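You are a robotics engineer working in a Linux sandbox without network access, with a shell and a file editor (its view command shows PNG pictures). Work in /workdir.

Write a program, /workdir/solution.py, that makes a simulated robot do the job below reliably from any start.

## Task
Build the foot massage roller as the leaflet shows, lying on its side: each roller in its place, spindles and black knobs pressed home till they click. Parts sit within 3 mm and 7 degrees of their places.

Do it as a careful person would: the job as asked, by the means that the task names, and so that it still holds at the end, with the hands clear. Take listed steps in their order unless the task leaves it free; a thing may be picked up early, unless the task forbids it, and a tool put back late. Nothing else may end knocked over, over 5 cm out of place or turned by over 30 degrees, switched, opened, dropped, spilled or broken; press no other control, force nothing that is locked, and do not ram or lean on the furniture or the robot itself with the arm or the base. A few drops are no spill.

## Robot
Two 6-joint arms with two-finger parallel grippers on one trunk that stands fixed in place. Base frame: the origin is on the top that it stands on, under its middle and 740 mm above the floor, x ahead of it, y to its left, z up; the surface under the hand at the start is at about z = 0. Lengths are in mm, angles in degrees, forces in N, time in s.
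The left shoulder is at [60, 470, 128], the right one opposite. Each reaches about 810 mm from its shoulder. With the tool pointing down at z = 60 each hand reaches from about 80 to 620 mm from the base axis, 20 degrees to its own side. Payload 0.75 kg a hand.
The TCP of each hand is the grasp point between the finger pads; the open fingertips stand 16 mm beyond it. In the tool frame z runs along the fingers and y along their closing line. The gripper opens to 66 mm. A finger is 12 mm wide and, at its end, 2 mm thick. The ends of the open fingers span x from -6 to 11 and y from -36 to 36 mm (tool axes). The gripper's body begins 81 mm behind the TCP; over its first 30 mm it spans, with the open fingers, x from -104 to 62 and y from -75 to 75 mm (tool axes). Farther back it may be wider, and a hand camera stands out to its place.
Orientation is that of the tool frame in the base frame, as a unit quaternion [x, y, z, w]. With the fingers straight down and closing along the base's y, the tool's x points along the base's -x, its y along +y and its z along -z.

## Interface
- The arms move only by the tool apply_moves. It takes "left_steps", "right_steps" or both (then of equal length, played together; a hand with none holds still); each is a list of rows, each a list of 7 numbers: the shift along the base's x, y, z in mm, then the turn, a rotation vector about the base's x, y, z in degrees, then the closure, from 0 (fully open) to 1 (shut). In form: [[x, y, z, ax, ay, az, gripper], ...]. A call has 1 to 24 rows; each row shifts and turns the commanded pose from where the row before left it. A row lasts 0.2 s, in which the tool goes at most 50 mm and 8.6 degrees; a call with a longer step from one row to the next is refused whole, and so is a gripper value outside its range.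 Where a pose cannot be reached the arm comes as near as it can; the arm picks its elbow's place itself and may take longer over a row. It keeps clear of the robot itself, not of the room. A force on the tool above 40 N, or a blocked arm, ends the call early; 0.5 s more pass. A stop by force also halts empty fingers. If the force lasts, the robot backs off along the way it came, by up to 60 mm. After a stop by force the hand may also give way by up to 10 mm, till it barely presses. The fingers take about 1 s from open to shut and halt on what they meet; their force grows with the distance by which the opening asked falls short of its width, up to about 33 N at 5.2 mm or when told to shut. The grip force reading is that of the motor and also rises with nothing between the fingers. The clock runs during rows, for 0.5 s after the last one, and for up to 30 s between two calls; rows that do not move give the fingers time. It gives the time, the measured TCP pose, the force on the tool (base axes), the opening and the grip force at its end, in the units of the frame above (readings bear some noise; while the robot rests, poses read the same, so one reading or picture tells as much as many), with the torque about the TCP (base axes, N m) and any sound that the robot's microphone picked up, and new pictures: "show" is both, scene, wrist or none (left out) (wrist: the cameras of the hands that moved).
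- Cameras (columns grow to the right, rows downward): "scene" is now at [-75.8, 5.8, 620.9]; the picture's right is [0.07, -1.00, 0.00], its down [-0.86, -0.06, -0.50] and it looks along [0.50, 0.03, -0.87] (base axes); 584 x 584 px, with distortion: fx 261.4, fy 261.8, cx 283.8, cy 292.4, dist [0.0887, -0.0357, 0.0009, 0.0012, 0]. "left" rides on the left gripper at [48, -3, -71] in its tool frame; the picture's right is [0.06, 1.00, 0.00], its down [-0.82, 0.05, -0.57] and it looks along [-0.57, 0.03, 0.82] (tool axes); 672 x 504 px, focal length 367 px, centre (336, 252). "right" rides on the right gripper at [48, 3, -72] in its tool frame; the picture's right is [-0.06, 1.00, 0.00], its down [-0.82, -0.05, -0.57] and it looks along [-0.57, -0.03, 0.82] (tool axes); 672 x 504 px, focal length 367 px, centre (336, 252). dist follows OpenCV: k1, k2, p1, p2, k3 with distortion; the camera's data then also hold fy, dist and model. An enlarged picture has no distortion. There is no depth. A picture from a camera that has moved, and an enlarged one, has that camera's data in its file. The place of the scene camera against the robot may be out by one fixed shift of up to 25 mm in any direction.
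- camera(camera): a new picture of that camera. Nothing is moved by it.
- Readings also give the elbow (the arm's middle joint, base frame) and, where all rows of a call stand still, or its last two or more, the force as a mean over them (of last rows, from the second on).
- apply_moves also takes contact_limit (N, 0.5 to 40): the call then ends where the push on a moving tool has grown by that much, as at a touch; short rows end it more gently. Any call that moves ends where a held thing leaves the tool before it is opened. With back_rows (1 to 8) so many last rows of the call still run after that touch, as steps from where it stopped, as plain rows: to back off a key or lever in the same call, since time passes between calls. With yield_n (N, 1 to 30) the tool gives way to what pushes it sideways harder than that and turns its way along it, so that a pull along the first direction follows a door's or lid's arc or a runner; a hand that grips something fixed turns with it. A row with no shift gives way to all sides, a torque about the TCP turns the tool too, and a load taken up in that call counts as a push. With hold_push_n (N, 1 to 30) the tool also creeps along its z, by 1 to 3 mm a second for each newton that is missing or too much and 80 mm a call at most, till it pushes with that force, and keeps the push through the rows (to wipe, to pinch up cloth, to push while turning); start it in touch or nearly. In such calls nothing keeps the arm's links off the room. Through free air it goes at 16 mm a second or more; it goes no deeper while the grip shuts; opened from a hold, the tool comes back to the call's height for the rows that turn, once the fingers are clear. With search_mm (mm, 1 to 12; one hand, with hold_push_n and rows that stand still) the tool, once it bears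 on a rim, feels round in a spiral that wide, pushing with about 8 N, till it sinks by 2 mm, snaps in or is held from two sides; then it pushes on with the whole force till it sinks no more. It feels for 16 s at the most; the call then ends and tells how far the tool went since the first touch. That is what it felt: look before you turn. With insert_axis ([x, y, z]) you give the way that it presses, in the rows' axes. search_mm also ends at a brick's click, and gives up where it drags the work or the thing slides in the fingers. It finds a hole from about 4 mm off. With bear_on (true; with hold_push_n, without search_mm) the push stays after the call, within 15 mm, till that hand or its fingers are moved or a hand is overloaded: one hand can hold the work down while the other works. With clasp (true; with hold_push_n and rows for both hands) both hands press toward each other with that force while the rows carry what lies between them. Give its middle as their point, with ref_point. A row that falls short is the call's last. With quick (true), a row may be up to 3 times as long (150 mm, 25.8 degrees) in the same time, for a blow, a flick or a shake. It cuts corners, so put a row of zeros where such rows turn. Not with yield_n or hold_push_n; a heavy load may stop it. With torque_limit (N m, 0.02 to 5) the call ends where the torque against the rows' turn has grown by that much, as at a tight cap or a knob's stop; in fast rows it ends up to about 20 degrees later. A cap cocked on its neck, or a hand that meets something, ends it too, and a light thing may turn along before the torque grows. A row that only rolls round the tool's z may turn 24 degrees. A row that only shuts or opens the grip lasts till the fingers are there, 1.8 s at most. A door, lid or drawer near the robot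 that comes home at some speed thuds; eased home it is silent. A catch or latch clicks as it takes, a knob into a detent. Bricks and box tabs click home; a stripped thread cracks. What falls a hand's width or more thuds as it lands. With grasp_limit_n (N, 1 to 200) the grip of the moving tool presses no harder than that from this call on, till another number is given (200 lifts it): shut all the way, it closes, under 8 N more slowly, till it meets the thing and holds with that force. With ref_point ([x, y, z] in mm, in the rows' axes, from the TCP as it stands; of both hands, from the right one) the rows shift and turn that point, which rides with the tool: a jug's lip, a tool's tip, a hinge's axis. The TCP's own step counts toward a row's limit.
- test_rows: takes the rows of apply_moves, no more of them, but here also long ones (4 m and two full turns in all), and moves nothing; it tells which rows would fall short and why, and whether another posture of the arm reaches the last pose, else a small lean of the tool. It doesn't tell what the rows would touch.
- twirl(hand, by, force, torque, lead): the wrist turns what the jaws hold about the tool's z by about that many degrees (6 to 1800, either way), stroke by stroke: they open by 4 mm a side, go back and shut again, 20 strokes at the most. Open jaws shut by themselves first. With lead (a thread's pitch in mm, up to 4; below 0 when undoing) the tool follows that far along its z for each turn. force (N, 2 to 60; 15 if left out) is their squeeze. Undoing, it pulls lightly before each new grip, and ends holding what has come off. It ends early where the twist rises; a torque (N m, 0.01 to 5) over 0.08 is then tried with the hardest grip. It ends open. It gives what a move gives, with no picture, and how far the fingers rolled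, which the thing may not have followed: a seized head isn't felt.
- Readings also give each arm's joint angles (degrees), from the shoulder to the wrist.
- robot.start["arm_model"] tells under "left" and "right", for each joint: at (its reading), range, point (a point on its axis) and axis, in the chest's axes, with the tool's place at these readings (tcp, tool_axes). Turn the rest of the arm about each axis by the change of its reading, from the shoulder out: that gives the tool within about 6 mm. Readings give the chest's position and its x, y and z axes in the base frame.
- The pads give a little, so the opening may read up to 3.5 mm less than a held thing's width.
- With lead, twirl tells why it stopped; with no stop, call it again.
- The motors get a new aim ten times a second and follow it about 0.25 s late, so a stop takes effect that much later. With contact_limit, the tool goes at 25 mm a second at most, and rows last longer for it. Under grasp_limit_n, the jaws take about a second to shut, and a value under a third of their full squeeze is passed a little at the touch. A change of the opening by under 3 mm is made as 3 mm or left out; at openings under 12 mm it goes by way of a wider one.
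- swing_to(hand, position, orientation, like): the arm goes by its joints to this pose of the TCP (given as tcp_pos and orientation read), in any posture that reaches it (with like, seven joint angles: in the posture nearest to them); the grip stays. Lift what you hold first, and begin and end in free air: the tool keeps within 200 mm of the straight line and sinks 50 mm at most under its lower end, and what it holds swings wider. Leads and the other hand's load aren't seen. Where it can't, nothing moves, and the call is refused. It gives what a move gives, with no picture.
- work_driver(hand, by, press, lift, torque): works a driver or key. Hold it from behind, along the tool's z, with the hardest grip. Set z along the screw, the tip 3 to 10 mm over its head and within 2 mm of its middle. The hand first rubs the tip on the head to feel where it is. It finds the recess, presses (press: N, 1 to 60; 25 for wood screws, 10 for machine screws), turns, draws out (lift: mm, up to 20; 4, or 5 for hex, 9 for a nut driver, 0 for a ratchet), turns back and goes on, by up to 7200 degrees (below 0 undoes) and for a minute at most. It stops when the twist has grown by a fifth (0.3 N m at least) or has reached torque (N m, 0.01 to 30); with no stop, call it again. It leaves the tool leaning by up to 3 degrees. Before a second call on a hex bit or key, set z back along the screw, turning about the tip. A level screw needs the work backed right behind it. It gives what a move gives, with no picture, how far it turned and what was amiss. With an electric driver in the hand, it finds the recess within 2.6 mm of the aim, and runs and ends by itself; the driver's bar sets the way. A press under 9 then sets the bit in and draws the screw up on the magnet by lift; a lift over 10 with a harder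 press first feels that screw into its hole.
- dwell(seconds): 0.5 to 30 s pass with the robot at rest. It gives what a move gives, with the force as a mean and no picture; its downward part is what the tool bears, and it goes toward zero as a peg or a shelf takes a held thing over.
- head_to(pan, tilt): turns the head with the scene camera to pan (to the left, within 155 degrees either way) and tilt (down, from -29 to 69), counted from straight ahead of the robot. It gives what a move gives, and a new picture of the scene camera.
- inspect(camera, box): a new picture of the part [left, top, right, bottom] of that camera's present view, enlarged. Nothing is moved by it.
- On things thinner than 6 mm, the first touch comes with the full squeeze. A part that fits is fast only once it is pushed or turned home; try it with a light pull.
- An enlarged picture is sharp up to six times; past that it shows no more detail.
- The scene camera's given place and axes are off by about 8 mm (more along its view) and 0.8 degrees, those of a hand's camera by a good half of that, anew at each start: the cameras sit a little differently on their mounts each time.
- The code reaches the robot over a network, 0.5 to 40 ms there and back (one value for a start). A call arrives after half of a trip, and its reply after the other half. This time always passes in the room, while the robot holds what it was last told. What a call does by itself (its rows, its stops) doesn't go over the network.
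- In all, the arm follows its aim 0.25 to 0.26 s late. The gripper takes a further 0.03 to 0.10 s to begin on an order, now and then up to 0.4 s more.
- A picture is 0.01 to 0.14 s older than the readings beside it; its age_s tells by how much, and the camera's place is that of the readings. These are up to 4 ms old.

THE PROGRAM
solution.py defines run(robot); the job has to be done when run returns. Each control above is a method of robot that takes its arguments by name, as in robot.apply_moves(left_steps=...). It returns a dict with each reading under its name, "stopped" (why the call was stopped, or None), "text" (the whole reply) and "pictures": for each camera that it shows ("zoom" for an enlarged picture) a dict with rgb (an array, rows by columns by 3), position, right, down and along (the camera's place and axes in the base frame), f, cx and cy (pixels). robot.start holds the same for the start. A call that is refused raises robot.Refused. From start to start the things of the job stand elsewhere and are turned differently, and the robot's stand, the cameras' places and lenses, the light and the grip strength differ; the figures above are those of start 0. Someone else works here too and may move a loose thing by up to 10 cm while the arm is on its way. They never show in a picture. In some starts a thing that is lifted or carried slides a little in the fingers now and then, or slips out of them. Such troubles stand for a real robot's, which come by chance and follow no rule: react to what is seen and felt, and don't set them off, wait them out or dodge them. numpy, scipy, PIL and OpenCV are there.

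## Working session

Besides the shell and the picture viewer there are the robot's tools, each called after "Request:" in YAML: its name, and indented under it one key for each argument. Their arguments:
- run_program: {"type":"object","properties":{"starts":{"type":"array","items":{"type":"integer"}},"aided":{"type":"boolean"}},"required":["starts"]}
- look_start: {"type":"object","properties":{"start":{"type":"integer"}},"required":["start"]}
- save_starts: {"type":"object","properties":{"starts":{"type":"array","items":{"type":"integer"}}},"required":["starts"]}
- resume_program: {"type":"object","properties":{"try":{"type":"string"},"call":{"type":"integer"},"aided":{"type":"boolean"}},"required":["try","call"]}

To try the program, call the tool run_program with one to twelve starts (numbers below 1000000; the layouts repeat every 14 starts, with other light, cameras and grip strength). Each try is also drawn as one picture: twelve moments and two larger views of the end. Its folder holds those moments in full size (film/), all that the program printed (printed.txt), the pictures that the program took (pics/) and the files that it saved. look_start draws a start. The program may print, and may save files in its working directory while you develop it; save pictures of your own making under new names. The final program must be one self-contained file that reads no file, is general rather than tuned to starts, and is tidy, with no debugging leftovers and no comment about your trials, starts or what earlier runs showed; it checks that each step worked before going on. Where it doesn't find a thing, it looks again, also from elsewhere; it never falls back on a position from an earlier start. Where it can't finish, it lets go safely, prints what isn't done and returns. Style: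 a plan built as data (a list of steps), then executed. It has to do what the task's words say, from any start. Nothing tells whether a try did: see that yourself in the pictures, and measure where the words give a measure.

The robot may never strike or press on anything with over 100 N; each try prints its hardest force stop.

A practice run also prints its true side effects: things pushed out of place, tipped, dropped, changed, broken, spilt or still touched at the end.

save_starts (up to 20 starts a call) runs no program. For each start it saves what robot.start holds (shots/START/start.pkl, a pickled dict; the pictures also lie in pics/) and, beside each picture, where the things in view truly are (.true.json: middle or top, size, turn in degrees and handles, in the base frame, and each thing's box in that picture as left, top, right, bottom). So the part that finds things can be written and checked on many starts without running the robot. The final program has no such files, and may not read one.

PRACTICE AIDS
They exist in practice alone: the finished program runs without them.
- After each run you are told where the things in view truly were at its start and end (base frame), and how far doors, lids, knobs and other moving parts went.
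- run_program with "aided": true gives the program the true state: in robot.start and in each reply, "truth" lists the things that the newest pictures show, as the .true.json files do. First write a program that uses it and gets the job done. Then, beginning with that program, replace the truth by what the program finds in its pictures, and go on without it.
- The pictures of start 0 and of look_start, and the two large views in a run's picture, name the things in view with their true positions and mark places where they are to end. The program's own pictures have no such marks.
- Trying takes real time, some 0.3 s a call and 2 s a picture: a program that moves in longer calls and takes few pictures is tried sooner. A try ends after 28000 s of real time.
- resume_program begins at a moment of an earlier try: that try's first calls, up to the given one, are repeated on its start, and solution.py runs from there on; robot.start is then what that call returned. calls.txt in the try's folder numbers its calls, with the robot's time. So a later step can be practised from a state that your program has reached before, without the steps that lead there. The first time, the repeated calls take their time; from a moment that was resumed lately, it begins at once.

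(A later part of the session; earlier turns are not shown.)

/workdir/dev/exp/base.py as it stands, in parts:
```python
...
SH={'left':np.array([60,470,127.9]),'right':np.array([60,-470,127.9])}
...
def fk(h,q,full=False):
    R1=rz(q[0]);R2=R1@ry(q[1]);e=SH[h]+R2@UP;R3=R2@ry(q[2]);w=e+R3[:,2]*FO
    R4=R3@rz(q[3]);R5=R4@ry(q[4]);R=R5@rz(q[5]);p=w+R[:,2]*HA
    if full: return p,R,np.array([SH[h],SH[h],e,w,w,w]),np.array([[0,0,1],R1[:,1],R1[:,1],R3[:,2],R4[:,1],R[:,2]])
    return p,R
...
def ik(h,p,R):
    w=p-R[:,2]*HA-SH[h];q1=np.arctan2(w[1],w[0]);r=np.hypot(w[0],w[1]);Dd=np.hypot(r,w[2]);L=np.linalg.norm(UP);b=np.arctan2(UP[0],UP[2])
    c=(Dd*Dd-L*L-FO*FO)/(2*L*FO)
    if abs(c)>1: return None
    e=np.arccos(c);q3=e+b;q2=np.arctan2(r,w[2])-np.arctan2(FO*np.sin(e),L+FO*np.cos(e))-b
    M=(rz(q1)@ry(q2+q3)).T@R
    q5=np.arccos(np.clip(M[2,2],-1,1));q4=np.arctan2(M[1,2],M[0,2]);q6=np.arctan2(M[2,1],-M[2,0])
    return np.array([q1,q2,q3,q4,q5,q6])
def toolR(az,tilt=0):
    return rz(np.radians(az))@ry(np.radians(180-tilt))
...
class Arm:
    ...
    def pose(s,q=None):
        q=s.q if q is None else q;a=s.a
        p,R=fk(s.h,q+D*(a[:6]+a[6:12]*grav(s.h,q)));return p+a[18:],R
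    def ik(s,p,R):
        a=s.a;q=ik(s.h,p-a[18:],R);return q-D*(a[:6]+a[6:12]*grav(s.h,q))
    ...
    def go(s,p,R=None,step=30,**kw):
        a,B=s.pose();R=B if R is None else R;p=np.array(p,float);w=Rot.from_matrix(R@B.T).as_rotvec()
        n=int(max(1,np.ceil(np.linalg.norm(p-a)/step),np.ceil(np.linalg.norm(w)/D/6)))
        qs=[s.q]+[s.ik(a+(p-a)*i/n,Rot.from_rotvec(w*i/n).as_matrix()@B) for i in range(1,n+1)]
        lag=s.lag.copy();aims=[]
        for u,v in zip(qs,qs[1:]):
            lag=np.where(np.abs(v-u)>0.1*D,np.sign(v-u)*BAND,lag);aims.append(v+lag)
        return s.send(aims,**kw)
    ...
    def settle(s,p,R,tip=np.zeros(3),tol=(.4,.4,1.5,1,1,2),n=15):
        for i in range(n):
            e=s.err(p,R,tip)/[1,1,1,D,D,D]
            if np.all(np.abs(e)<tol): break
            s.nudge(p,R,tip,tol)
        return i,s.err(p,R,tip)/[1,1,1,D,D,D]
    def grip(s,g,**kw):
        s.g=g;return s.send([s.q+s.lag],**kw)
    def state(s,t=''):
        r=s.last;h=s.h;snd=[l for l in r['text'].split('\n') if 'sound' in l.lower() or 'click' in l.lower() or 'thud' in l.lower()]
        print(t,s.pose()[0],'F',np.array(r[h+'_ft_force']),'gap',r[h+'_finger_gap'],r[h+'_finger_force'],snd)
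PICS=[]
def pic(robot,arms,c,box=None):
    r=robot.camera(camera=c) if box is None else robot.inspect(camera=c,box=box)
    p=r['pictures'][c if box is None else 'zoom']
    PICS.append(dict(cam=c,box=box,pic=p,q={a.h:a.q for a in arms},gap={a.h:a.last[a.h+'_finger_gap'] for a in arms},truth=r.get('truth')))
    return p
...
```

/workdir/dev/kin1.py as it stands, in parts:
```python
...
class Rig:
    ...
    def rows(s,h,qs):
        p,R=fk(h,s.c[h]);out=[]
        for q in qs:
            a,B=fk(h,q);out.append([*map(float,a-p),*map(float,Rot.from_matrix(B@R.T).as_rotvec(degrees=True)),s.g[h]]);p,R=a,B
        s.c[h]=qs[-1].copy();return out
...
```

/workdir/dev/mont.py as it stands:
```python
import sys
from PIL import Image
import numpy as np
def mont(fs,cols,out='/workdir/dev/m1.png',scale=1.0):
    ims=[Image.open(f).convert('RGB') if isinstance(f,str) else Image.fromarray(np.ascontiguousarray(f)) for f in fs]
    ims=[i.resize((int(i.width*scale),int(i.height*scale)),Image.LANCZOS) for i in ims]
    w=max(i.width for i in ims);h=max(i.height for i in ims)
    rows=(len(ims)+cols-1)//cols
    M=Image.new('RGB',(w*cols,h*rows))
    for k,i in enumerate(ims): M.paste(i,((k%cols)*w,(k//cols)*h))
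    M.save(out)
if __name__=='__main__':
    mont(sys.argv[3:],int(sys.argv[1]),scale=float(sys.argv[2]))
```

View /workdir/dev/m1.png

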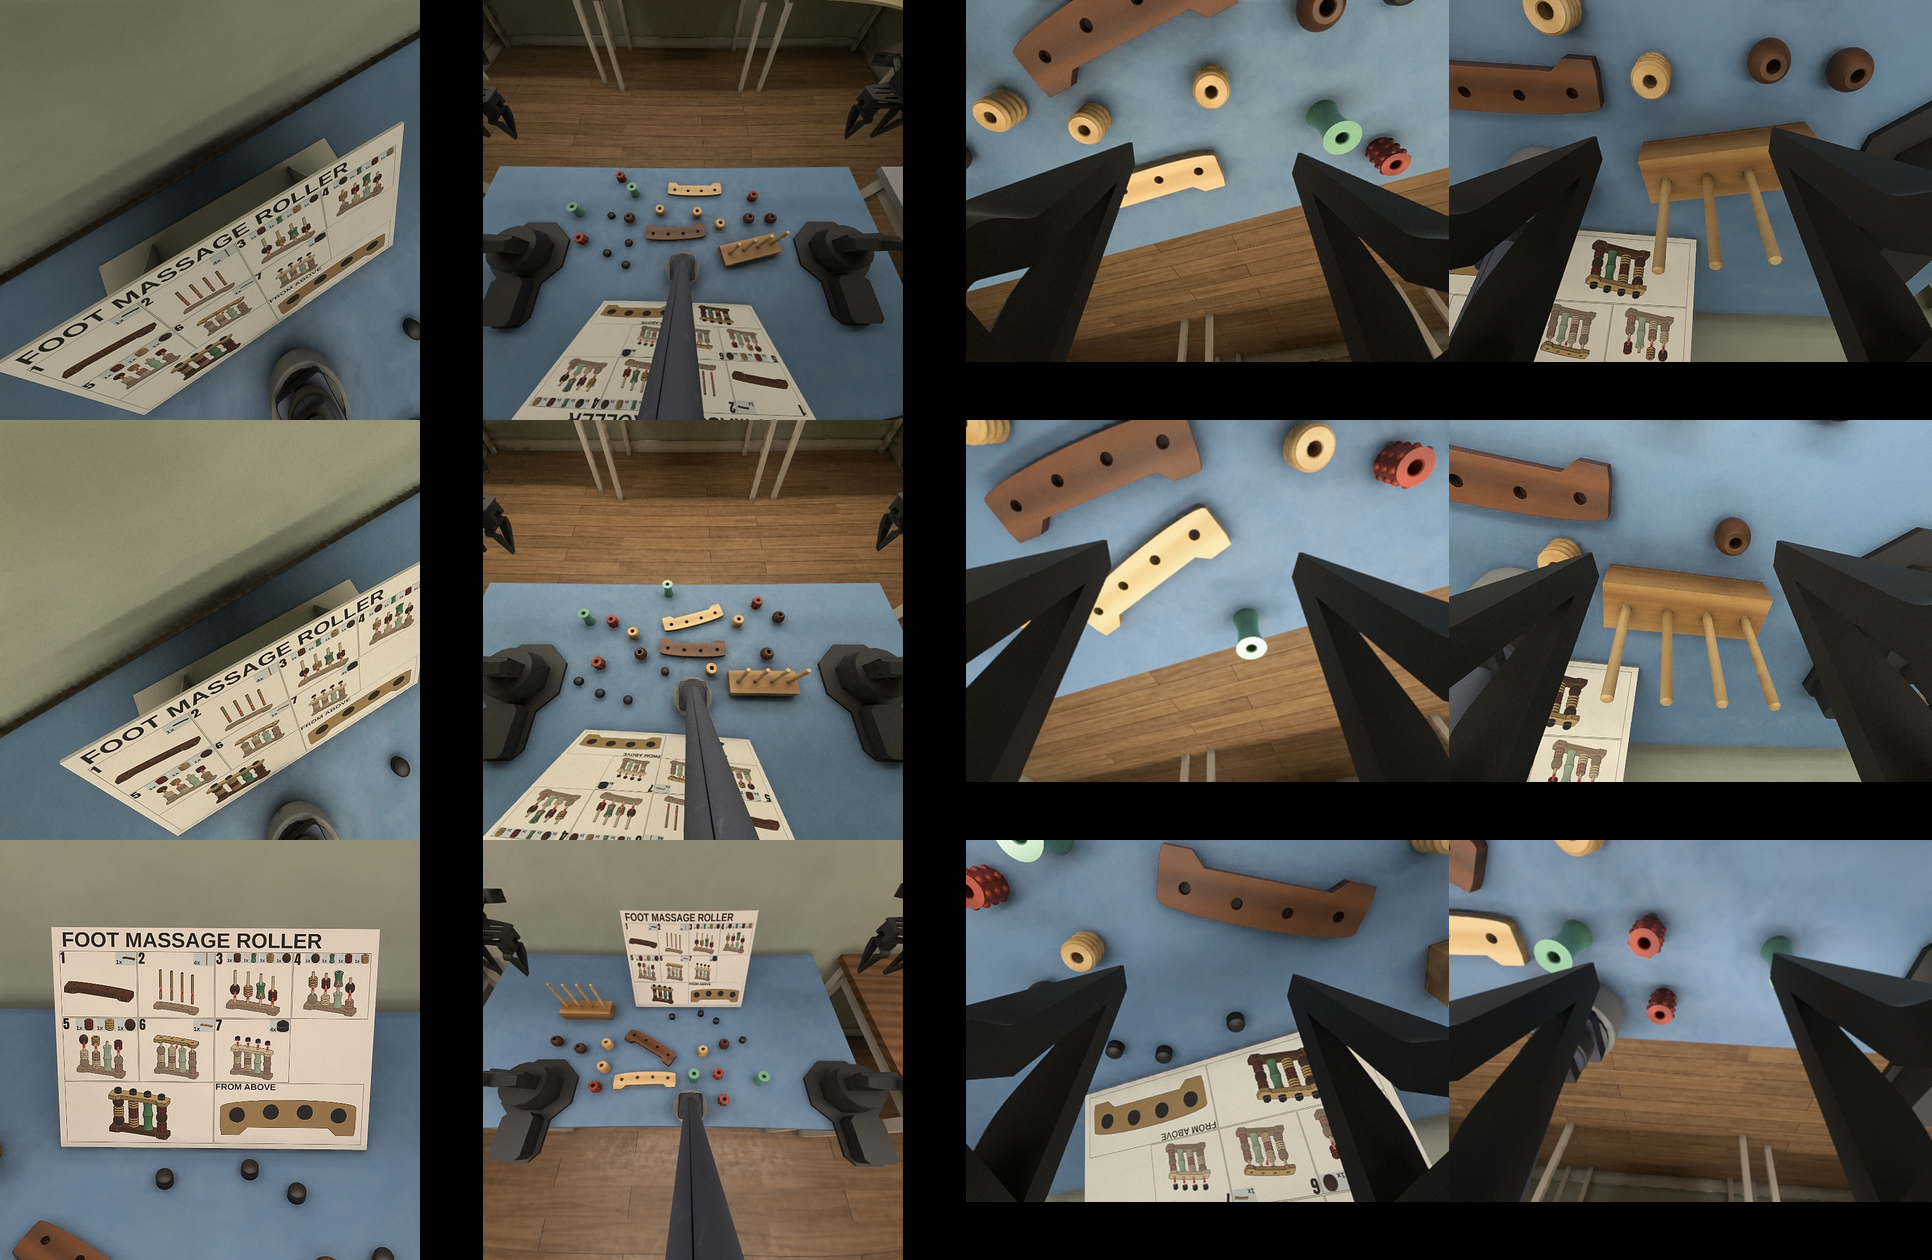

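```bash
cd /workdir && cat > dev/exp/e4.py <<'E'
def run(robot):
    log=[];L=Arm(robot,'left',log);R=Arm(robot,'right',log);AS=(L,R)
    P=robot.head_to(pan=0,tilt=64)['pictures']['scene']
    L.go([200,200,200],toolR(-70))
    def test(p,Rt):
        a,B=fk('left',L.q)
        r=robot.test_rows(left_steps=[[*map(float,np.array([200,p[1],p[2]])-a),*map(float,Rot.from_matrix(Rt@B.T).as_rotvec(degrees=True)),0.1],[p[0]-200,0,0,0,0,0,0.1]]);return r
    print(test([150,0,20],toolR(-90)))
    print(test([60,0,20],toolR(-90)))
    for name,y,z,Rt in[('rail',0,20,toolR(-90)),('rail',40,20,toolR(-90)),('rail',80,20,toolR(-90)),('rail hi',0,100,toolR(-90)),('rail hi',0,180,toolR(-90)),('cam',0,20,toolR(0)),('dummy',0,20,toolR(180))]:
        out=[]
        for x in range(170,20,-5):
            t=test([x,y,z],Rt)['text']
            if 'short' in t and 'row 2' in t: out=(x,t[:300]);break
        print(name,y,z,out)
    for p,az,t in(([20,220,110],-90,0),([-20,200,200],-90,10),([190,60,120],-170,0),([150,190,100],-130,10),([230,330,120],150,0),([220,150,150],0,0),([300,330,220],-60,0)):
        L.go([*L.pose()[0][:2],220]);L.go([*p[:2],220],toolR(az,t));L.go(p);pic(robot,AS,'left')
    pickle.dump((log,PICS),open('log.pkl','wb'))
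E
cat dev/exp/base.py dev/exp/e4.py > solution.py
```

```text
(no output)
```

Request:
run_program:
  starts: [5]

```text
start 5: the program crashed; ended at 9 s after 31 calls; force stops 0; side effects: none; picture: runs/019_start5/film.png
truly, at the start (base frame, mm): dark cheek middle [225.0, -6.0, 8.0], turned -79.0 degrees; pale cheek middle [102.0, -75.0, 7.0], turned -87.0 degrees; ball roller middle [196.0, 312.0, 18.0], turned -117.0 degrees; ribbed roller middle [43.0, 124.0, 18.0], turned -71.0 degrees; ball roller middle [194.0, 214.0, 18.0], turned -95.0 degrees; ribbed roller middle [194.0, -163.0, 18.0], turned -81.0 degrees; studded roller middle [21.0, 246.0, 18.0], turned -104.0 degrees; ribbed roller middle [126.0, 188.0, 18.0], turned -75.0 degrees; spool roller middle [29.0, -111.0, 27.0], turned -79.0 degrees; spool roller middle [222.0, -355.0, 27.0], turned -114.0 degrees; studded roller middle [57.0, -229.0, 18.0], turned -99.0 degrees; ball roller middle [187.0, -238.0, 18.0], turned -80.0 degrees; studded roller middle [205.0, -296.0, 18.0], turned -72.0 degrees; wooden spindle middle [330.0, 307.0, 78.0], turned -105.0 degrees; end knob middle [253.0, -191.0, 10.0], turned -76.0 degrees; wooden spindle middle [318.0, 265.0, 78.0], turned -105.0 degrees
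truly, at the end (base frame, mm): dark cheek middle [225.0, -6.0, 8.0], turned -79.0 degrees; pale cheek middle [102.0, -75.0, 7.0], turned -87.0 degrees; ball roller middle [196.0, 312.0, 18.0], turned -117.0 degrees; ribbed roller middle [43.0, 124.0, 18.0], turned -71.0 degrees; ball roller middle [194.0, 214.0, 18.0], turned -95.0 degrees; ribbed roller middle [194.0, -163.0, 18.0], turned -81.0 degrees; studded roller middle [21.0, 246.0, 18.0], turned -104.0 degrees; ribbed roller middle [126.0, 188.0, 18.0], turned -75.0 degrees; spool roller middle [29.0, -111.0, 27.0], turned -79.0 degrees; spool roller middle [222.0, -355.0, 27.0], turned -114.0 degrees; studded roller middle [57.0, -229.0, 18.0], turned -99.0 degrees; ball roller middle [187.0, -238.0, 18.0], turned -80.0 degrees; studded roller middle [205.0, -296.0, 18.0], turned -72.0 degrees; wooden spindle middle [330.0, 307.0, 78.0], turned -105.0 degrees; end knob middle [253.0, -191.0, 10.0], turned -76.0 degrees; end knob middle [277.0, -145.0, 10.0], turned -83.0 degrees
w 2: the arm would meet the robot's body; short by 4.0 mm and 0.0 degrees; no clear posture reaches the last pose from here; it does with the tool turned by [0.0, 15.0, 0.0] degrees about the base axes)")
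rail hi 0 180 (165, "left hand would fall short: row 2 (row 2: the arm would meet the robot's body; short by 4.0 mm and 0.0 degrees; no clear posture reaches the last pose from here; it does with the tool turned by [0.0, 15.0, 0.0] degrees about the base axes)")
cam 0 20 (170, "left hand would fall short: row 2 (row 2: the arm would meet the robot's body; short by 4.0 mm and 0.0 degrees; no clear posture reaches the last pose from here; it does with the tool turned by [-15.0, 0.0, 0.0] degrees about the base axes)")
dummy 0 20 (160, "left hand would fall short: row 2 (row 2: the arm would meet the robot's body; short by 4.0 mm and 0.0 degrees; no clear posture reaches the last pose from here; it does with the tool turned by [-15.0, 0.0, 0.0] degrees about the base axes)")
ODD {'left hand out of reach, approached as far as the arm can': "row 3 (row 3: the arm would meet the robot's body; short by 10.0 mm and 1.0 degrees)"}
ODD {'left hand out of reach, approached as far as the arm can': "row 2 (row 2: the arm would meet the robot's body; short by 17.0 mm and 0.0 degrees)"}
ODD {'left hand out of reach, approached as far as the arm can': "row 1 (row 1: the arm would meet the robot's body; short by 29.0 mm and 1.0 degrees)"}
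ODD {'left hand out of reach, approached as far as the arm can': "row 1 (row 1: the arm would meet the robot's body; short by 18.0 mm and 3.0 degrees)"}
Traceback (most recent call last):
  File "solution.py", line 131, in run
    L.go([*L.pose()[0][:2],220]);L.go([*p[:2],220],toolR(az,t));L.go(p);pic(robot,AS,'left')
                                                                ~~~~^^^
  File "solution.py", line 81, in go
    return s.send(aims,**kw)
           ~~~~~~^^^^^^^^^^^
  File "solution.py", line 62, in send
    r=s.r.apply_moves(**{s.h+'_steps':rows[i:i+24]},**kw)
Refused: row 1 steps farther than a row can; nothing moved
```

```bash
cd /workdir && cut -c1-420 runs/019_start5/printed.txt | head -7
```

```text
{'stopped': None, 'text': "left hand would fall short: row 2 (row 2: the arm would meet the robot's body; short by 21.0 mm and 0.0 degrees; no clear posture reaches the last pose from here; it does with the tool turned by [0.0, 15.0, 0.0] degrees about the base axes)", 'left hand would fall short': "row 2 (row 2: the arm would meet the robot's body; short by 21.0 mm and 0.0 degrees; no clear posture reaches the last 
{'stopped': None, 'text': "left hand would fall short: row 2 (row 2: the arm would meet the robot's body; short by 111.0 mm and 0.0 degrees; no clear posture reaches the last pose from here)", 'left hand would fall short': "row 2 (row 2: the arm would meet the robot's body; short by 111.0 mm and 0.0 degrees; no clear posture reaches the last pose from here)", 'pictures': {}}
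rail 0 20 (165, "left hand would fall short: row 2 (row 2: the arm would meet the robot's body; short by 6.0 mm and 0.0 degrees; no clear posture reaches the last pose from here; it does with the tool turned by [0.0, 15.0, 0.0] degrees about the base axes)")
rail 40 20 (155, "left hand would fall short: row 2 (row 2: the arm would meet the robot's body; short by 6.0 mm and 0.0 degrees; no clear posture reaches the last pose from here; it does with the tool turned by [0.0, 15.0, 0.0] degrees about the base axes)")
rail 80 20 (145, "left hand would fall short: row 2 (row 2: the arm would meet the robot's body; short by 6.0 mm and 0.0 degrees; no clear posture reaches the last pose from here; it does with the tool turned by [0.0, 15.0, 0.0] degrees about the base axes)")
rail hi 0 100 (165, "left hand would fall short: row 2 (row 2: the arm would meet the robot's body; short by 4.0 mm and 0.0 degrees; no clear posture reaches the last pose from here; it does with the tool turned by [0.0, 15.0, 0.0] degrees about the base axes)")
rail hi 0 180 (165, "left hand would fall short: row 2 (row 2: the arm would meet the robot's body; short by 4.0 mm and 0.0 degrees; no clear posture reaches the last pose from here; it does with the tool turned by [0.0, 15.0, 0.0] degrees about the base axes)")
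```

```bash
cd /workdir && cat > dev/exp/e4.py <<'E'
import re
def run(robot):
    log=[];L=Arm(robot,'left',log)
    L.go([200,220,200],toolR(-70))
    a,B=fk('left',L.q+L.lag)
    def test(phi,z,Rt,r1=20):
        d=np.array([np.cos(phi*D),np.sin(phi*D),0]);p=d*230+[0,0,z]
        t=robot.test_rows(left_steps=[[*map(float,np.array([200,220,z])-a),*map(float,Rot.from_matrix(Rt@B.T).as_rotvec(degrees=True)),0.1],[*map(float,p-[200,220,z]),0,0,0,0.1],[*map(float,-d*(230-r1)),0,0,0,0.1]])['text']
        m=re.search(r'row (\d): ([^;]*); short by ([\d.]+) mm and ([\d.]+)',t)
        if not m: return 'ok'
        return '%s%s%d'%('' if m[1]=='3' else 'r'+m[1],'' if 'body' in m[2] else '!',float(m[3])+r1)
    for z in(20,180):
        for phi in(0,20,45,70,90):
            print('z',z,'phi',phi,[test(phi,z,toolR(az)) for az in(-180,-135,-90,-45,0,45)])
    for z in(20,180):
        for phi in(0,45,90):
            d=np.array([np.cos(phi*D),np.sin(phi*D),0]);ax=np.cross([0,0,1],d)
            for az in(-180,-90,0):
                print('z',z,'phi',phi,'az',az,'lean',[test(phi,z,Rot.from_rotvec(ax*t*D).as_matrix()@toolR(az)) for t in(10,20,30,45)])
E
cat dev/exp/base.py dev/exp/e4.py > solution.py
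```

```text
(no output)
```

Request:
run_program:
  starts: [5]

```text
start 5: the program ran to its end; ended at 5 s after 133 calls; force stops 0; side effects: none; picture: runs/020_start5/film.png
truly, at the start (base frame, mm): dark cheek middle [225.0, -6.0, 8.0], turned -79.0 degrees; pale cheek middle [102.0, -75.0, 7.0], turned -87.0 degrees; ball roller middle [196.0, 312.0, 18.0], turned -117.0 degrees; ribbed roller middle [43.0, 124.0, 18.0], turned -71.0 degrees; ball roller middle [194.0, 214.0, 18.0], turned -95.0 degrees; ribbed roller middle [194.0, -163.0, 18.0], turned -81.0 degrees; studded roller middle [21.0, 246.0, 18.0], turned -104.0 degrees; ribbed roller middle [126.0, 188.0, 18.0], turned -75.0 degrees; spool roller middle [29.0, -111.0, 27.0], turned -79.0 degrees; spool roller middle [222.0, -355.0, 27.0], turned -114.0 degrees; studded roller middle [57.0, -229.0, 18.0], turned -99.0 degrees; ball roller middle [187.0, -238.0, 18.0], turned -80.0 degrees; studded roller middle [205.0, -296.0, 18.0], turned -72.0 degrees; wooden spindle middle [330.0, 307.0, 78.0], turned -105.0 degrees; end knob middle [253.0, -191.0, 10.0], turned -76.0 degrees; wooden spindle middle [318.0, 265.0, 78.0], turned -105.0 degrees
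truly, at the end (base frame, mm): dark cheek middle [225.0, -6.0, 8.0], turned -79.0 degrees; pale cheek middle [102.0, -75.0, 7.0], turned -87.0 degrees; ball roller middle [196.0, 312.0, 18.0], turned -117.0 degrees; ribbed roller middle [43.0, 124.0, 18.0], turned -71.0 degrees; ball roller middle [194.0, 214.0, 18.0], turned -95.0 degrees; ribbed roller middle [194.0, -163.0, 18.0], turned -81.0 degrees; studded roller middle [21.0, 246.0, 18.0], turned -104.0 degrees; ribbed roller middle [126.0, 188.0, 18.0], turned -75.0 degrees; spool roller middle [29.0, -111.0, 27.0], turned -79.0 degrees; spool roller middle [222.0, -355.0, 27.0], turned -114.0 degrees; studded roller middle [57.0, -229.0, 18.0], turned -99.0 degrees; ball roller middle [187.0, -238.0, 18.0], turned -80.0 degrees; studded roller middle [205.0, -296.0, 18.0], turned -72.0 degrees; end knob middle [253.0, -191.0, 10.0], turned -76.0 degrees; wooden spindle middle [318.0, 265.0, 78.0], turned -105.0 degrees; end knob middle [277.0, -145.0, 10.0], turned -83.0 degrees
z 20 phi 0 ['163', '163', '167', '171', '174', '172']
z 20 phi 20 ['162', '162', '164', '168', '169', '170']
z 20 phi 45 ['188', '188', '193', '197', '198', '198']
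z 20 phi 70 ['r254', 'r254', 'r260', 'r263', 'r264', 'r264']
z 20 phi 90 ['r2131', 'r2131', 'r2137', 'r2141', 'r2142', 'r2142']
z 180 phi 0 ['163', '163', '167', '171', '174', '172']
z 180 phi 20 ['162', '162', '164', '168', '169', '171']
z 180 phi 45 ['188', '188', '193', '197', '198', '198']
z 180 phi 70 ['r254', 'r254', 'r259', 'r263', 'r264', 'r264']
z 180 phi 90 ['r2131', 'r2131', 'r2136', 'r2141', 'r2142', 'r2142']
z 20 phi 0 az -180 lean ['127', '94', '65', '50']
z 20 phi 0 az -90 lean ['133', '100', '90', '89']
z 20 phi 0 az 0 lean ['140', '106', '74', '54']
z 20 phi 45 az -180 lean ['154', '120', '87', 'r1!32']
z 20 phi 45 az -90 lean ['157', '124', '93', '80']
z 20 phi 45 az 0 lean ['165', '129', '97', '84']
z 20 phi 90 az -180 lean ['r2123', 'r2116', 'r1!23', 'r1!51']
z 20 phi 90 az -90 lean ['r2128', 'r2121', 'r2112', 'r2102']
z 20 phi 90 az 0 lean ['r2133', 'r2125', 'r2118', 'r2108']
z 180 phi 0 az -180 lean ['127', '94', '65', '24']
z 180 phi 0 az -90 lean ['133', '100', '67', '27']
z 180 phi 0 az 0 lean ['140', '106', '74', '30']
z 180 phi 45 az -180 lean ['154', '120', '87', '46']
z 180 phi 45 az -90 lean ['159', '124', '93', '53']
z 180 phi 45 az 0 lean ['164', '129', '97', '58']
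z 180 phi 90 az -180 lean ['r2123', 'r2116', 'r2109', 'r298']
z 180 phi 90 az -90 lean ['r2127', 'r2121', 'r2112', 'r2102']
z 180 phi 90 az 0 lean ['r2133', 'r2125', 'r2118', 'r2108']
```

```bash
cd /workdir && cat > dev/exp/e4.py <<'E'
import re
def run(robot):
    log=[]
    for h,sg in(('left',1),('right',-1)):
        L=Arm(robot,h,log);L.a=L.a*0
        L.go([300,330*sg,230],toolR(-30*sg))
        def sweep(q,d):
            a,B=fk(h,L.q+L.lag);rows=[]
            for j1 in list(np.arange(30,176,10)*d):
                q[0]=j1*D;p,C=fk(h,q);rows.append([*map(float,p-a),*map(float,Rot.from_matrix(C@B.T).as_rotvec(degrees=True)),0.1]);a,B=p,C
            t=robot.test_rows(**{h+'_steps':rows})['text']
            m=re.search(r'row (\d+): ([^;]*); short by ([\d.]+) mm and ([\d.]+)',t)
            return 'ok' if not m else '%s %.0f'%(m[2][-4:],20+10*int(m[1])-float(m[3])/np.hypot(*(p-SH[h])[:2])/D)
        for r,z,t in((150,20,0),(250,20,0),(350,20,0),(450,20,0),(560,20,0),(250,150,0),(450,150,0),(250,300,0),(400,300,0),(600,20,40),(400,450,90)):
            q=ik(h,SH[h]*[1,1,0]+[r,0,z],toolR(0,t));print(h,r,z,t,(q/D)[1:3].round(),sweep(q.copy(),-sg))
        a,B=fk(h,L.q+L.lag)
        for p in([75,27,60],[100,150,20],[50,250,20],[0,250,20],[-50,250,20],[-150,300,20],[0,120,20]):
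            p=np.array(p)*[1,sg,1]
            print(p,robot.test_rows(**{h+'_steps':[[*map(float,p-a),*map(float,Rot.from_matrix(toolR(-90*sg)@B.T).as_rotvec(degrees=True)),0.1]]})['text'][45:200])
E
cat dev/exp/base.py dev/exp/e4.py > solution.py
```

```text
(no output)
```

Request:
run_program:
  starts: [4]

```text
start 4: the program ran to its end; ended at 5 s after 38 calls; force stops 0; side effects: none; picture: runs/021_start4/film.png
truly, at the start (base frame, mm): dark cheek middle [124.0, 24.0, 8.0], turned 92.0 degrees; pale cheek middle [292.0, -45.0, 7.0], turned 90.0 degrees; ball roller middle [170.0, -227.0, 18.0], turned 66.0 degrees; ribbed roller middle [191.0, -50.0, 18.0], turned 82.0 degrees; ball roller middle [170.0, -301.0, 18.0], turned 121.0 degrees; ribbed roller middle [200.0, 80.0, 18.0], turned 68.0 degrees; studded roller middle [256.0, -254.0, 18.0], turned 87.0 degrees; ribbed roller middle [148.0, -126.0, 18.0], turned 96.0 degrees; spool roller middle [276.0, 178.0, 27.0], turned 116.0 degrees; spool roller middle [198.0, 361.0, 27.0], turned 75.0 degrees; studded roller middle [340.0, 234.0, 18.0], turned 92.0 degrees; ball roller middle [172.0, 183.0, 18.0], turned 84.0 degrees; studded roller middle [100.0, 326.0, 18.0], turned 87.0 degrees; wooden spindle middle [76.0, -274.0, 78.0], turned 104.0 degrees; end knob middle [19.0, 177.0, 10.0], turned 86.0 degrees; wooden spindle middle [65.0, -231.0, 78.0], turned 104.0 degrees
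truly, at the end (base frame, mm): dark cheek middle [124.0, 24.0, 8.0], turned 92.0 degrees; pale cheek middle [292.0, -45.0, 7.0], turned 90.0 degrees; ball roller middle [170.0, -227.0, 18.0], turned 66.0 degrees; ribbed roller middle [191.0, -50.0, 18.0], turned 82.0 degrees; ball roller middle [170.0, -301.0, 18.0], turned 121.0 degrees; ribbed roller middle [200.0, 80.0, 18.0], turned 68.0 degrees; studded roller middle [256.0, -254.0, 18.0], turned 87.0 degrees; ribbed roller middle [148.0, -126.0, 18.0], turned 96.0 degrees; spool roller middle [276.0, 178.0, 27.0], turned 116.0 degrees; spool roller middle [198.0, 361.0, 27.0], turned 75.0 degrees; studded roller middle [340.0, 234.0, 18.0], turned 92.0 degrees; ball roller middle [172.0, 183.0, 18.0], turned 84.0 degrees; studded roller middle [100.0, 326.0, 18.0], turned 87.0 degrees; wooden spindle middle [76.0, -274.0, 78.0], turned 104.0 degrees; end knob middle [19.0, 177.0, 10.0], turned 86.0 degrees; wooden spindle middle [65.0, -231.0, 78.0], turned 104.0 degrees
 77
[75 27 60]  arm would meet the robot's body; short by 125.0 mm and 18.0 degrees; no clear posture reaches the last pose from here; it does with the tool turned by [0.
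[100 150  20]  arm would meet the robot's body; short by 50.0 mm and 9.0 degrees; no clear posture reaches the last pose from here; it does with the tool turned by [0.0,
[ 50 250  20]  arm would meet the robot's body; short by 78.0 mm and 13.0 degrees; no clear posture reaches the last pose from here; it does with the tool turned by [0.0
[  0 250  20]  arm would meet the robot's body; short by 133.0 mm and 21.0 degrees; no clear posture reaches the last pose from here)
[-50 250  20]  arm would meet the robot's body; short by 184.0 mm and 27.0 degrees; no clear posture reaches the last pose from here)
[-150  300   20]  arm would meet the robot's body; short by 274.0 mm and 33.0 degrees; no clear posture reaches the last pose from here)
[  0 120  20]  arm would meet the robot's body; short by 174.0 mm and 25.0 degrees; no clear posture reaches the last pose from here)
right 150 20 0 [-24. 157.] body 77
right 250 20 0 [ -4. 139.] body 77
right 350 20 0 [ 11. 118.] body 77
right 450 20 0 [27. 93.] body 77
right 560 20 0 [49. 52.] body 77
right 250 150 0 [-19. 124.] body 77
right 450 150 0 [19. 79.] body 77
right 250 300 0 [-19.  96.] body 77
right 400 300 0 [10. 63.] body 77
right 600 20 40 [35. 88.] body 77
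right 400 450 90 [-30. 114.] body 77
[ 75 -27  60] e arm would meet the robot's body; short by 126.0 mm and 18.0 degrees; no clear posture reaches the last pose from here; it does with the tool turned by [0
[ 100 -150   20] e arm would meet the robot's body; short by 49.0 mm and 9.0 degrees; no clear posture reaches the last pose from here; it does with the tool turned by [0.0
[  50 -250   20] e arm would meet the robot's body; short by 79.0 mm and 14.0 degrees; no clear posture reaches the last pose from here; it does with the tool turned by [0.
[   0 -250   20] e arm would meet the robot's body; short by 135.0 mm and 21.0 degrees; no clear posture reaches the last pose from here)
[ -50 -250   20] e arm would meet the robot's body; short by 186.0 mm and 27.0 degrees; no clear posture reaches the last pose from here)
[-150 -300   20] e arm would meet the robot's body; short by 277.0 mm and 33.0 degrees; no clear posture reaches the last pose from here)
[   0 -120   20] e arm would meet the robot's body; short by 176.0 mm and 25.0 degrees; no clear posture reaches the last pose from here)
```

```bash
cd /workdir && cut -c1-150 runs/021_start4/printed.txt | head -19
```

```text
left 150 20 0 [-24. 157.] body 77
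left 250 20 0 [ -4. 139.] body 77
left 350 20 0 [ 11. 118.] body 77
left 450 20 0 [27. 93.] body 77
left 560 20 0 [49. 52.] body 77
left 250 150 0 [-19. 124.] body 77
left 450 150 0 [19. 79.] body 77
left 250 300 0 [-19.  96.] body 77
left 400 300 0 [10. 63.] body 77
left 600 20 40 [35. 88.] body 77
left 400 450 90 [-30. 114.] body 77
[75 27 60]  arm would meet the robot's body; short by 125.0 mm and 18.0 degrees; no clear posture reaches the last pose from here; it does with the to
[100 150  20]  arm would meet the robot's body; short by 50.0 mm and 9.0 degrees; no clear posture reaches the last pose from here; it does with the t
[ 50 250  20]  arm would meet the robot's body; short by 78.0 mm and 13.0 degrees; no clear posture reaches the last pose from here; it does with the 
[  0 250  20]  arm would meet the robot's body; short by 133.0 mm and 21.0 degrees; no clear posture reaches the last pose from here)
[-50 250  20]  arm would meet the robot's body; short by 184.0 mm and 27.0 degrees; no clear posture reaches the last pose from here)
[-150  300   20]  arm would meet the robot's body; short by 274.0 mm and 33.0 degrees; no clear posture reaches the last pose from here)
[  0 120  20]  arm would meet the robot's body; short by 174.0 mm and 25.0 degrees; no clear posture reaches the last pose from here)
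right 150 20 0 [-24. 157.] body 77
```

```bash
cd /workdir
cat > dev/exp/e4.py <<'E'
import re
def run(robot):
    log=[]
    for h,sg in(('left',1),):
        L=Arm(robot,h,log);L.a=L.a*0
        L.go([300,330*sg,230],toolR(-30*sg))
        a,B=fk(h,L.q+L.lag)
        for j1 in (76,76.5,77,77.5,78,80,85,90,95,100,110,125,150,170,-70,-80,-100,-150):
            p=SH[h]*[1,1,0]+[250*np.cos(j1*D),-sg*250*np.sin(j1*D),230];Rt=toolR(-j1*sg)
            print(j1,robot.test_rows(**{h+'_steps':[[*map(float,p-a),*map(float,Rot.from_matrix(Rt@B.T).as_rotvec(degrees=True)),0.1]]})['text'][40:160])
        for j1 in (90,120):
            p=SH[h]*[1,1,0]+[250*np.cos(j1*D),-sg*250*np.sin(j1*D),260];Rt=toolR(-j1*sg)
            try: r=robot.swing_to(hand=h,position=list(map(float,p)),orientation=list(map(float,Rot.from_matrix(Rt).as_quat())));print(r['text'][:300])
            except robot.Refused as e: print('refused',e)
    print(robot.start['arm_model']['left'])
E
cat dev/exp/base.py dev/exp/e4.py > solution.py
```

```text
(no output)
```

Request:
run_program:
  starts: [5]

```text
start 5: the program ran to its end; ended at 2 s after 21 calls; force stops 0; side effects: none; picture: runs/022_start5/film.png
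truly, at the start (base frame, mm): dark cheek middle [225.0, -6.0, 8.0], turned -79.0 degrees; pale cheek middle [102.0, -75.0, 7.0], turned -87.0 degrees; ball roller middle [196.0, 312.0, 18.0], turned -117.0 degrees; ribbed roller middle [43.0, 124.0, 18.0], turned -71.0 degrees; ball roller middle [194.0, 214.0, 18.0], turned -95.0 degrees; ribbed roller middle [194.0, -163.0, 18.0], turned -81.0 degrees; studded roller middle [21.0, 246.0, 18.0], turned -104.0 degrees; ribbed roller middle [126.0, 188.0, 18.0], turned -75.0 degrees; spool roller middle [29.0, -111.0, 27.0], turned -79.0 degrees; spool roller middle [222.0, -355.0, 27.0], turned -114.0 degrees; studded roller middle [57.0, -229.0, 18.0], turned -99.0 degrees; ball roller middle [187.0, -238.0, 18.0], turned -80.0 degrees; studded roller middle [205.0, -296.0, 18.0], turned -72.0 degrees; wooden spindle middle [330.0, 307.0, 78.0], turned -105.0 degrees; end knob middle [253.0, -191.0, 10.0], turned -76.0 degrees; wooden spindle middle [318.0, 265.0, 78.0], turned -105.0 degrees
truly, at the end (base frame, mm): dark cheek middle [225.0, -6.0, 8.0], turned -79.0 degrees; pale cheek middle [102.0, -75.0, 7.0], turned -87.0 degrees; ball roller middle [196.0, 312.0, 18.0], turned -117.0 degrees; ribbed roller middle [43.0, 124.0, 18.0], turned -71.0 degrees; ball roller middle [194.0, 214.0, 18.0], turned -95.0 degrees; ribbed roller middle [194.0, -163.0, 18.0], turned -81.0 degrees; studded roller middle [21.0, 246.0, 18.0], turned -104.0 degrees; ribbed roller middle [126.0, 188.0, 18.0], turned -75.0 degrees; spool roller middle [29.0, -111.0, 27.0], turned -79.0 degrees; spool roller middle [222.0, -355.0, 27.0], turned -114.0 degrees; studded roller middle [57.0, -229.0, 18.0], turned -99.0 degrees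; ball roller middle [187.0, -238.0, 18.0], turned -80.0 degrees; studded roller middle [205.0, -296.0, 18.0], turned -72.0 degrees; wooden spindle middle [330.0, 307.0, 78.0], turned -105.0 degrees; end knob middle [253.0, -191.0, 10.0], turned -76.0 degrees; wooden spindle middle [318.0, 265.0, 78.0], turned -105.0 degrees
eet the robot's body; short by 6.0 mm and 1.0 degrees; no clear posture reaches the last pose from here
80 : the arm would meet the robot's body; short by 15.0 mm and 3.0 degrees; no clear posture reaches the last pose from her
85 : the arm would meet the robot's body; short by 38.0 mm and 8.0 degrees; no clear posture reaches the last pose from her
90 : the arm would meet the robot's body; short by 59.0 mm and 14.0 degrees; no clear posture reaches the last pose from he
95 : the arm would meet the robot's body; short by 79.0 mm and 18.0 degrees; no clear posture reaches the last pose from he
100 : the arm would meet the robot's body; short by 100.0 mm and 24.0 degrees; no clear posture reaches the last pose from h
110 : the arm would meet the robot's body; short by 138.0 mm and 33.0 degrees; no clear posture reaches the last pose from h
125 : the arm would meet the robot's body; short by 187.0 mm and 46.0 degrees; no clear posture reaches the last pose from h
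150 : the arm would meet the robot's body; short by 249.0 mm and 66.0 degrees; no clear posture reaches the last pose from h
170 : the arm would meet the robot's body; short by 273.0 mm and 77.0 degrees; no clear posture reaches the last pose from h
-70 : the arm would meet the robot's body; short by 26.0 mm and 6.0 degrees; no clear posture reaches the last pose from her
-80 : the arm would meet the robot's body; short by 79.0 mm and 20.0 degrees; no clear posture reaches the last pose from he
-100 : the arm would meet the robot's body; short by 163.0 mm and 45.0 degrees; no clear posture reaches the last pose from h
-150 : the arm can't take that pose from this posture; short by 253.0 mm and 87.0 degrees; no clear posture reaches the last 
refused it found no way there; nothing moved
refused it found no way there; nothing moved
{'at': [0.17, -3.88, 0.0, 92.78, -0.14, 92.24, -0.02], 'range': [[-175.0, 175.0], [-104.0, 70.0], [0.0, 0.0], [2.0, 178.0], [-175.0, 175.0], [-105.0, 126.0], [-175.0, 175.0]], 'point': [[60.0, 470.0, -48.0], [60.0, 470.0, 0.0], [60.0, 470.0, 0.0], [99.1, 469.9, 303.4], [299.1, 469.3, 307.2], [399.1, 469.0, 309.1], [397.0, 469.2, 204.4]], 'axis': [[0.0, 0.0, -1.0], [0.003, 1.0, 0.0], [0.0, 0.0, 0.0], [0.003, 1.0, 0.0], [-0.9998, 0.003, -0.0192], [0.003, 1.0, 0.0025], [0.0199, -0.0025, 0.9998]], 'slides': [False, False, False, False, False, False, False], 'tcp': [395.2, 469.5, 109.4], 'tool_axes': [[-0.9998, 0.0024, 0.0191], [0.0025, 1.0, 0.0025], [-0.0191, 0.0025, -0.9998]]}
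```

```bash
cd /workdir
cat > dev/exp/e5.py <<'E'
def goto(A,p,R,**kw):
    A.go(p,R,**kw)
    if np.linalg.norm(A.pose()[0]-p)>5: A.go(p,R)
def run(robot):
    log=[];L=Arm(robot,'left',log);R=Arm(robot,'right',log);AS=(L,R)
    P=robot.head_to(pan=0,tilt=64)['pictures']['scene']
    pin=np.array([3.2,0,16])
    for A,xy,zt,az,t in((L,[194.09,213.65],13,-60,0),(L,[126.08,187.49],12,-130,20),(R,[205.43,-296.19],12,20,0),(R,[222.04,-355.02],38,20,0),(R,[222.04,-355.02],20,20,15),(R,[253,-191],5,40,0)):
        Rt=toolR(az,t);T=np.r_[xy,zt]-Rt@pin;A.g=0.15
        goto(A,[*A.pose()[0][:2],200],A.pose()[1]);goto(A,T+[0,0,180],Rt);goto(A,T+[0,0,65],Rt);pic(robot,AS,A.h)
        A.go(T,Rt,step=15);print(A.settle(T,Rt));A.grip(1);A.state('grip');pic(robot,AS,A.h)
        p,B=A.pose();A.go(p+[0,0,100],B,step=15);pic(robot,AS,A.h);A.state('up')
        A.go(p+[0,0,4],B,step=15);A.settle(p,B,n=4);A.grip(0.15);A.go(p+[0,0,100],B,step=15)
    goto(R,[300,-450,260],toolR(5))
    for p,az,t in(([190,60,120],-165,0),([200,330,200],-10,0),([230,200,180],-20,0),([240,380,200],-60,0),([250,60,180],20,0)):
        goto(L,[*L.pose()[0][:2],220],L.pose()[1]);goto(L,[*p[:2],220],toolR(az,t));L.go(p);L.grip(0);pic(robot,AS,'left')
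    pickle.dump((log,PICS),open('log.pkl','wb'))
E
cat dev/exp/base.py dev/exp/e5.py > solution.py
```

```text
(no output)
```

Request:
run_program:
  starts: [5]

```text
start 5: the program ran to its end; ended at 164 s after 132 calls; force stops 0; side effects: none; picture: runs/023_start5/film.png
truly, at the start (base frame, mm): dark cheek middle [225.0, -6.0, 8.0], turned -79.0 degrees; pale cheek middle [102.0, -75.0, 7.0], turned -87.0 degrees; ball roller middle [196.0, 312.0, 18.0], turned -117.0 degrees; ribbed roller middle [43.0, 124.0, 18.0], turned -71.0 degrees; ball roller middle [194.0, 214.0, 18.0], turned -95.0 degrees; ribbed roller middle [194.0, -163.0, 18.0], turned -81.0 degrees; studded roller middle [21.0, 246.0, 18.0], turned -104.0 degrees; ribbed roller middle [126.0, 188.0, 18.0], turned -75.0 degrees; spool roller middle [29.0, -111.0, 27.0], turned -79.0 degrees; spool roller middle [222.0, -355.0, 27.0], turned -114.0 degrees; studded roller middle [57.0, -229.0, 18.0], turned -99.0 degrees; ball roller middle [187.0, -238.0, 18.0], turned -80.0 degrees; studded roller middle [205.0, -296.0, 18.0], turned -72.0 degrees; wooden spindle middle [330.0, 307.0, 78.0], turned -105.0 degrees; end knob middle [253.0, -191.0, 10.0], turned -76.0 degrees; wooden spindle middle [318.0, 265.0, 78.0], turned -105.0 degrees
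truly, at the end (base frame, mm): dark cheek middle [225.0, -6.0, 8.0], turned -79.0 degrees; pale cheek middle [102.0, -75.0, 7.0], turned -87.0 degrees; ball roller middle [196.0, 312.0, 18.0], turned -117.0 degrees; ribbed roller middle [43.0, 124.0, 18.0], turned -71.0 degrees; ball roller middle [195.0, 214.0, 18.0], turned -94.0 degrees; ribbed roller middle [194.0, -163.0, 18.0], turned -81.0 degrees; studded roller middle [21.0, 246.0, 18.0], turned -104.0 degrees; ribbed roller middle [127.0, 187.0, 18.0], turned -74.0 degrees; spool roller middle [29.0, -111.0, 27.0], turned -79.0 degrees; spool roller middle [223.0, -355.0, 27.0], turned -115.0 degrees; studded roller middle [57.0, -229.0, 18.0], turned -99.0 degrees; ball roller middle [187.0, -238.0, 18.0], turned -80.0 degrees; studded roller middle [205.0, -296.0, 18.0], turned -72.0 degrees; wooden spindle middle [330.0, 307.0, 78.0], turned -105.0 degrees; end knob middle [252.0, -191.0, 10.0], turned -76.0 degrees; wooden spindle middle [318.0, 265.0, 78.0], turned -105.0 degrees
(1, array([-0.08,  0.12, -0.03,  0.53,  0.44,  0.05]))
grip [196.63 211.38  28.82] F [ 1.7 -3.2  5.9] gap 35.0 26.3 []
up [196.72 211.5  128.17] F [ 0.6 -0.8 -5.7] gap 35.0 27.3 []
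(1, array([-0.35,  0.02, -0.56,  0.17,  0.42, -0.19]))
grip [126.85 189.15  28.5 ] F [ 0.3 -0.6  1.4] gap 32.3 26.6 []
up [126.85 188.13 128.31] F [ 1.1 -0.5 -5.9] gap 32.3 27.3 []
(1, array([ 0.02,  0.36,  0.64, -0.18, -0.06, -0.14]))
grip [ 208.51 -295.49   27.3 ] F [-0.7  1.5  1.2] gap 32.9 26.6 []
up [ 209.15 -296.36  126.31] F [ 1.2 -1.6 -6.6] gap 32.9 27.2 []
(4, array([-0.36, -0.27,  0.54,  0.71,  0.31, -0.16]))
grip [ 225.01 -353.17   53.45] F [ 1.4  0.5 -0.1] gap 31.4 26.6 []
up [ 225.5  -352.83  154.28] F [-1.3 -0.2 -7.5] gap 31.4 27.0 []
(2, array([-0.37, -0.03,  0.05, -0.14,  0.2 ,  0.35]))
grip [ 221.02 -354.94   36.2 ] F [-1.2 -2.1  0.7] gap 27.4 26.6 []
up [ 221.41 -353.24  136.76] F [-1.4  1.5 -7.1] gap 27.4 26.6 []
(3, array([-0.34, -0.16,  1.21, -0.87,  0.76,  0.02]))
grip [ 255.77 -188.9    19.76] F [2.  2.9 2.1] gap 22.4 26.9 []
up [ 256.1  -187.47  120.36] F [ 0.2  0.6 -5. ] gap 22.4 27.1 []
```

```bash
cd /workdir && python3 - <<'E'
import sys,pickle; sys.path.insert(0,'dev')
from mont import mont
log,pics=pickle.load(open('runs/023_start5/log.pkl','rb'))
mont([pics[i]['pic']['rgb'] for i in (2,5,8,11,14,17,18,19,20,21,22,15)],3,scale=0.8)
E
```

```text
(no output)
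```

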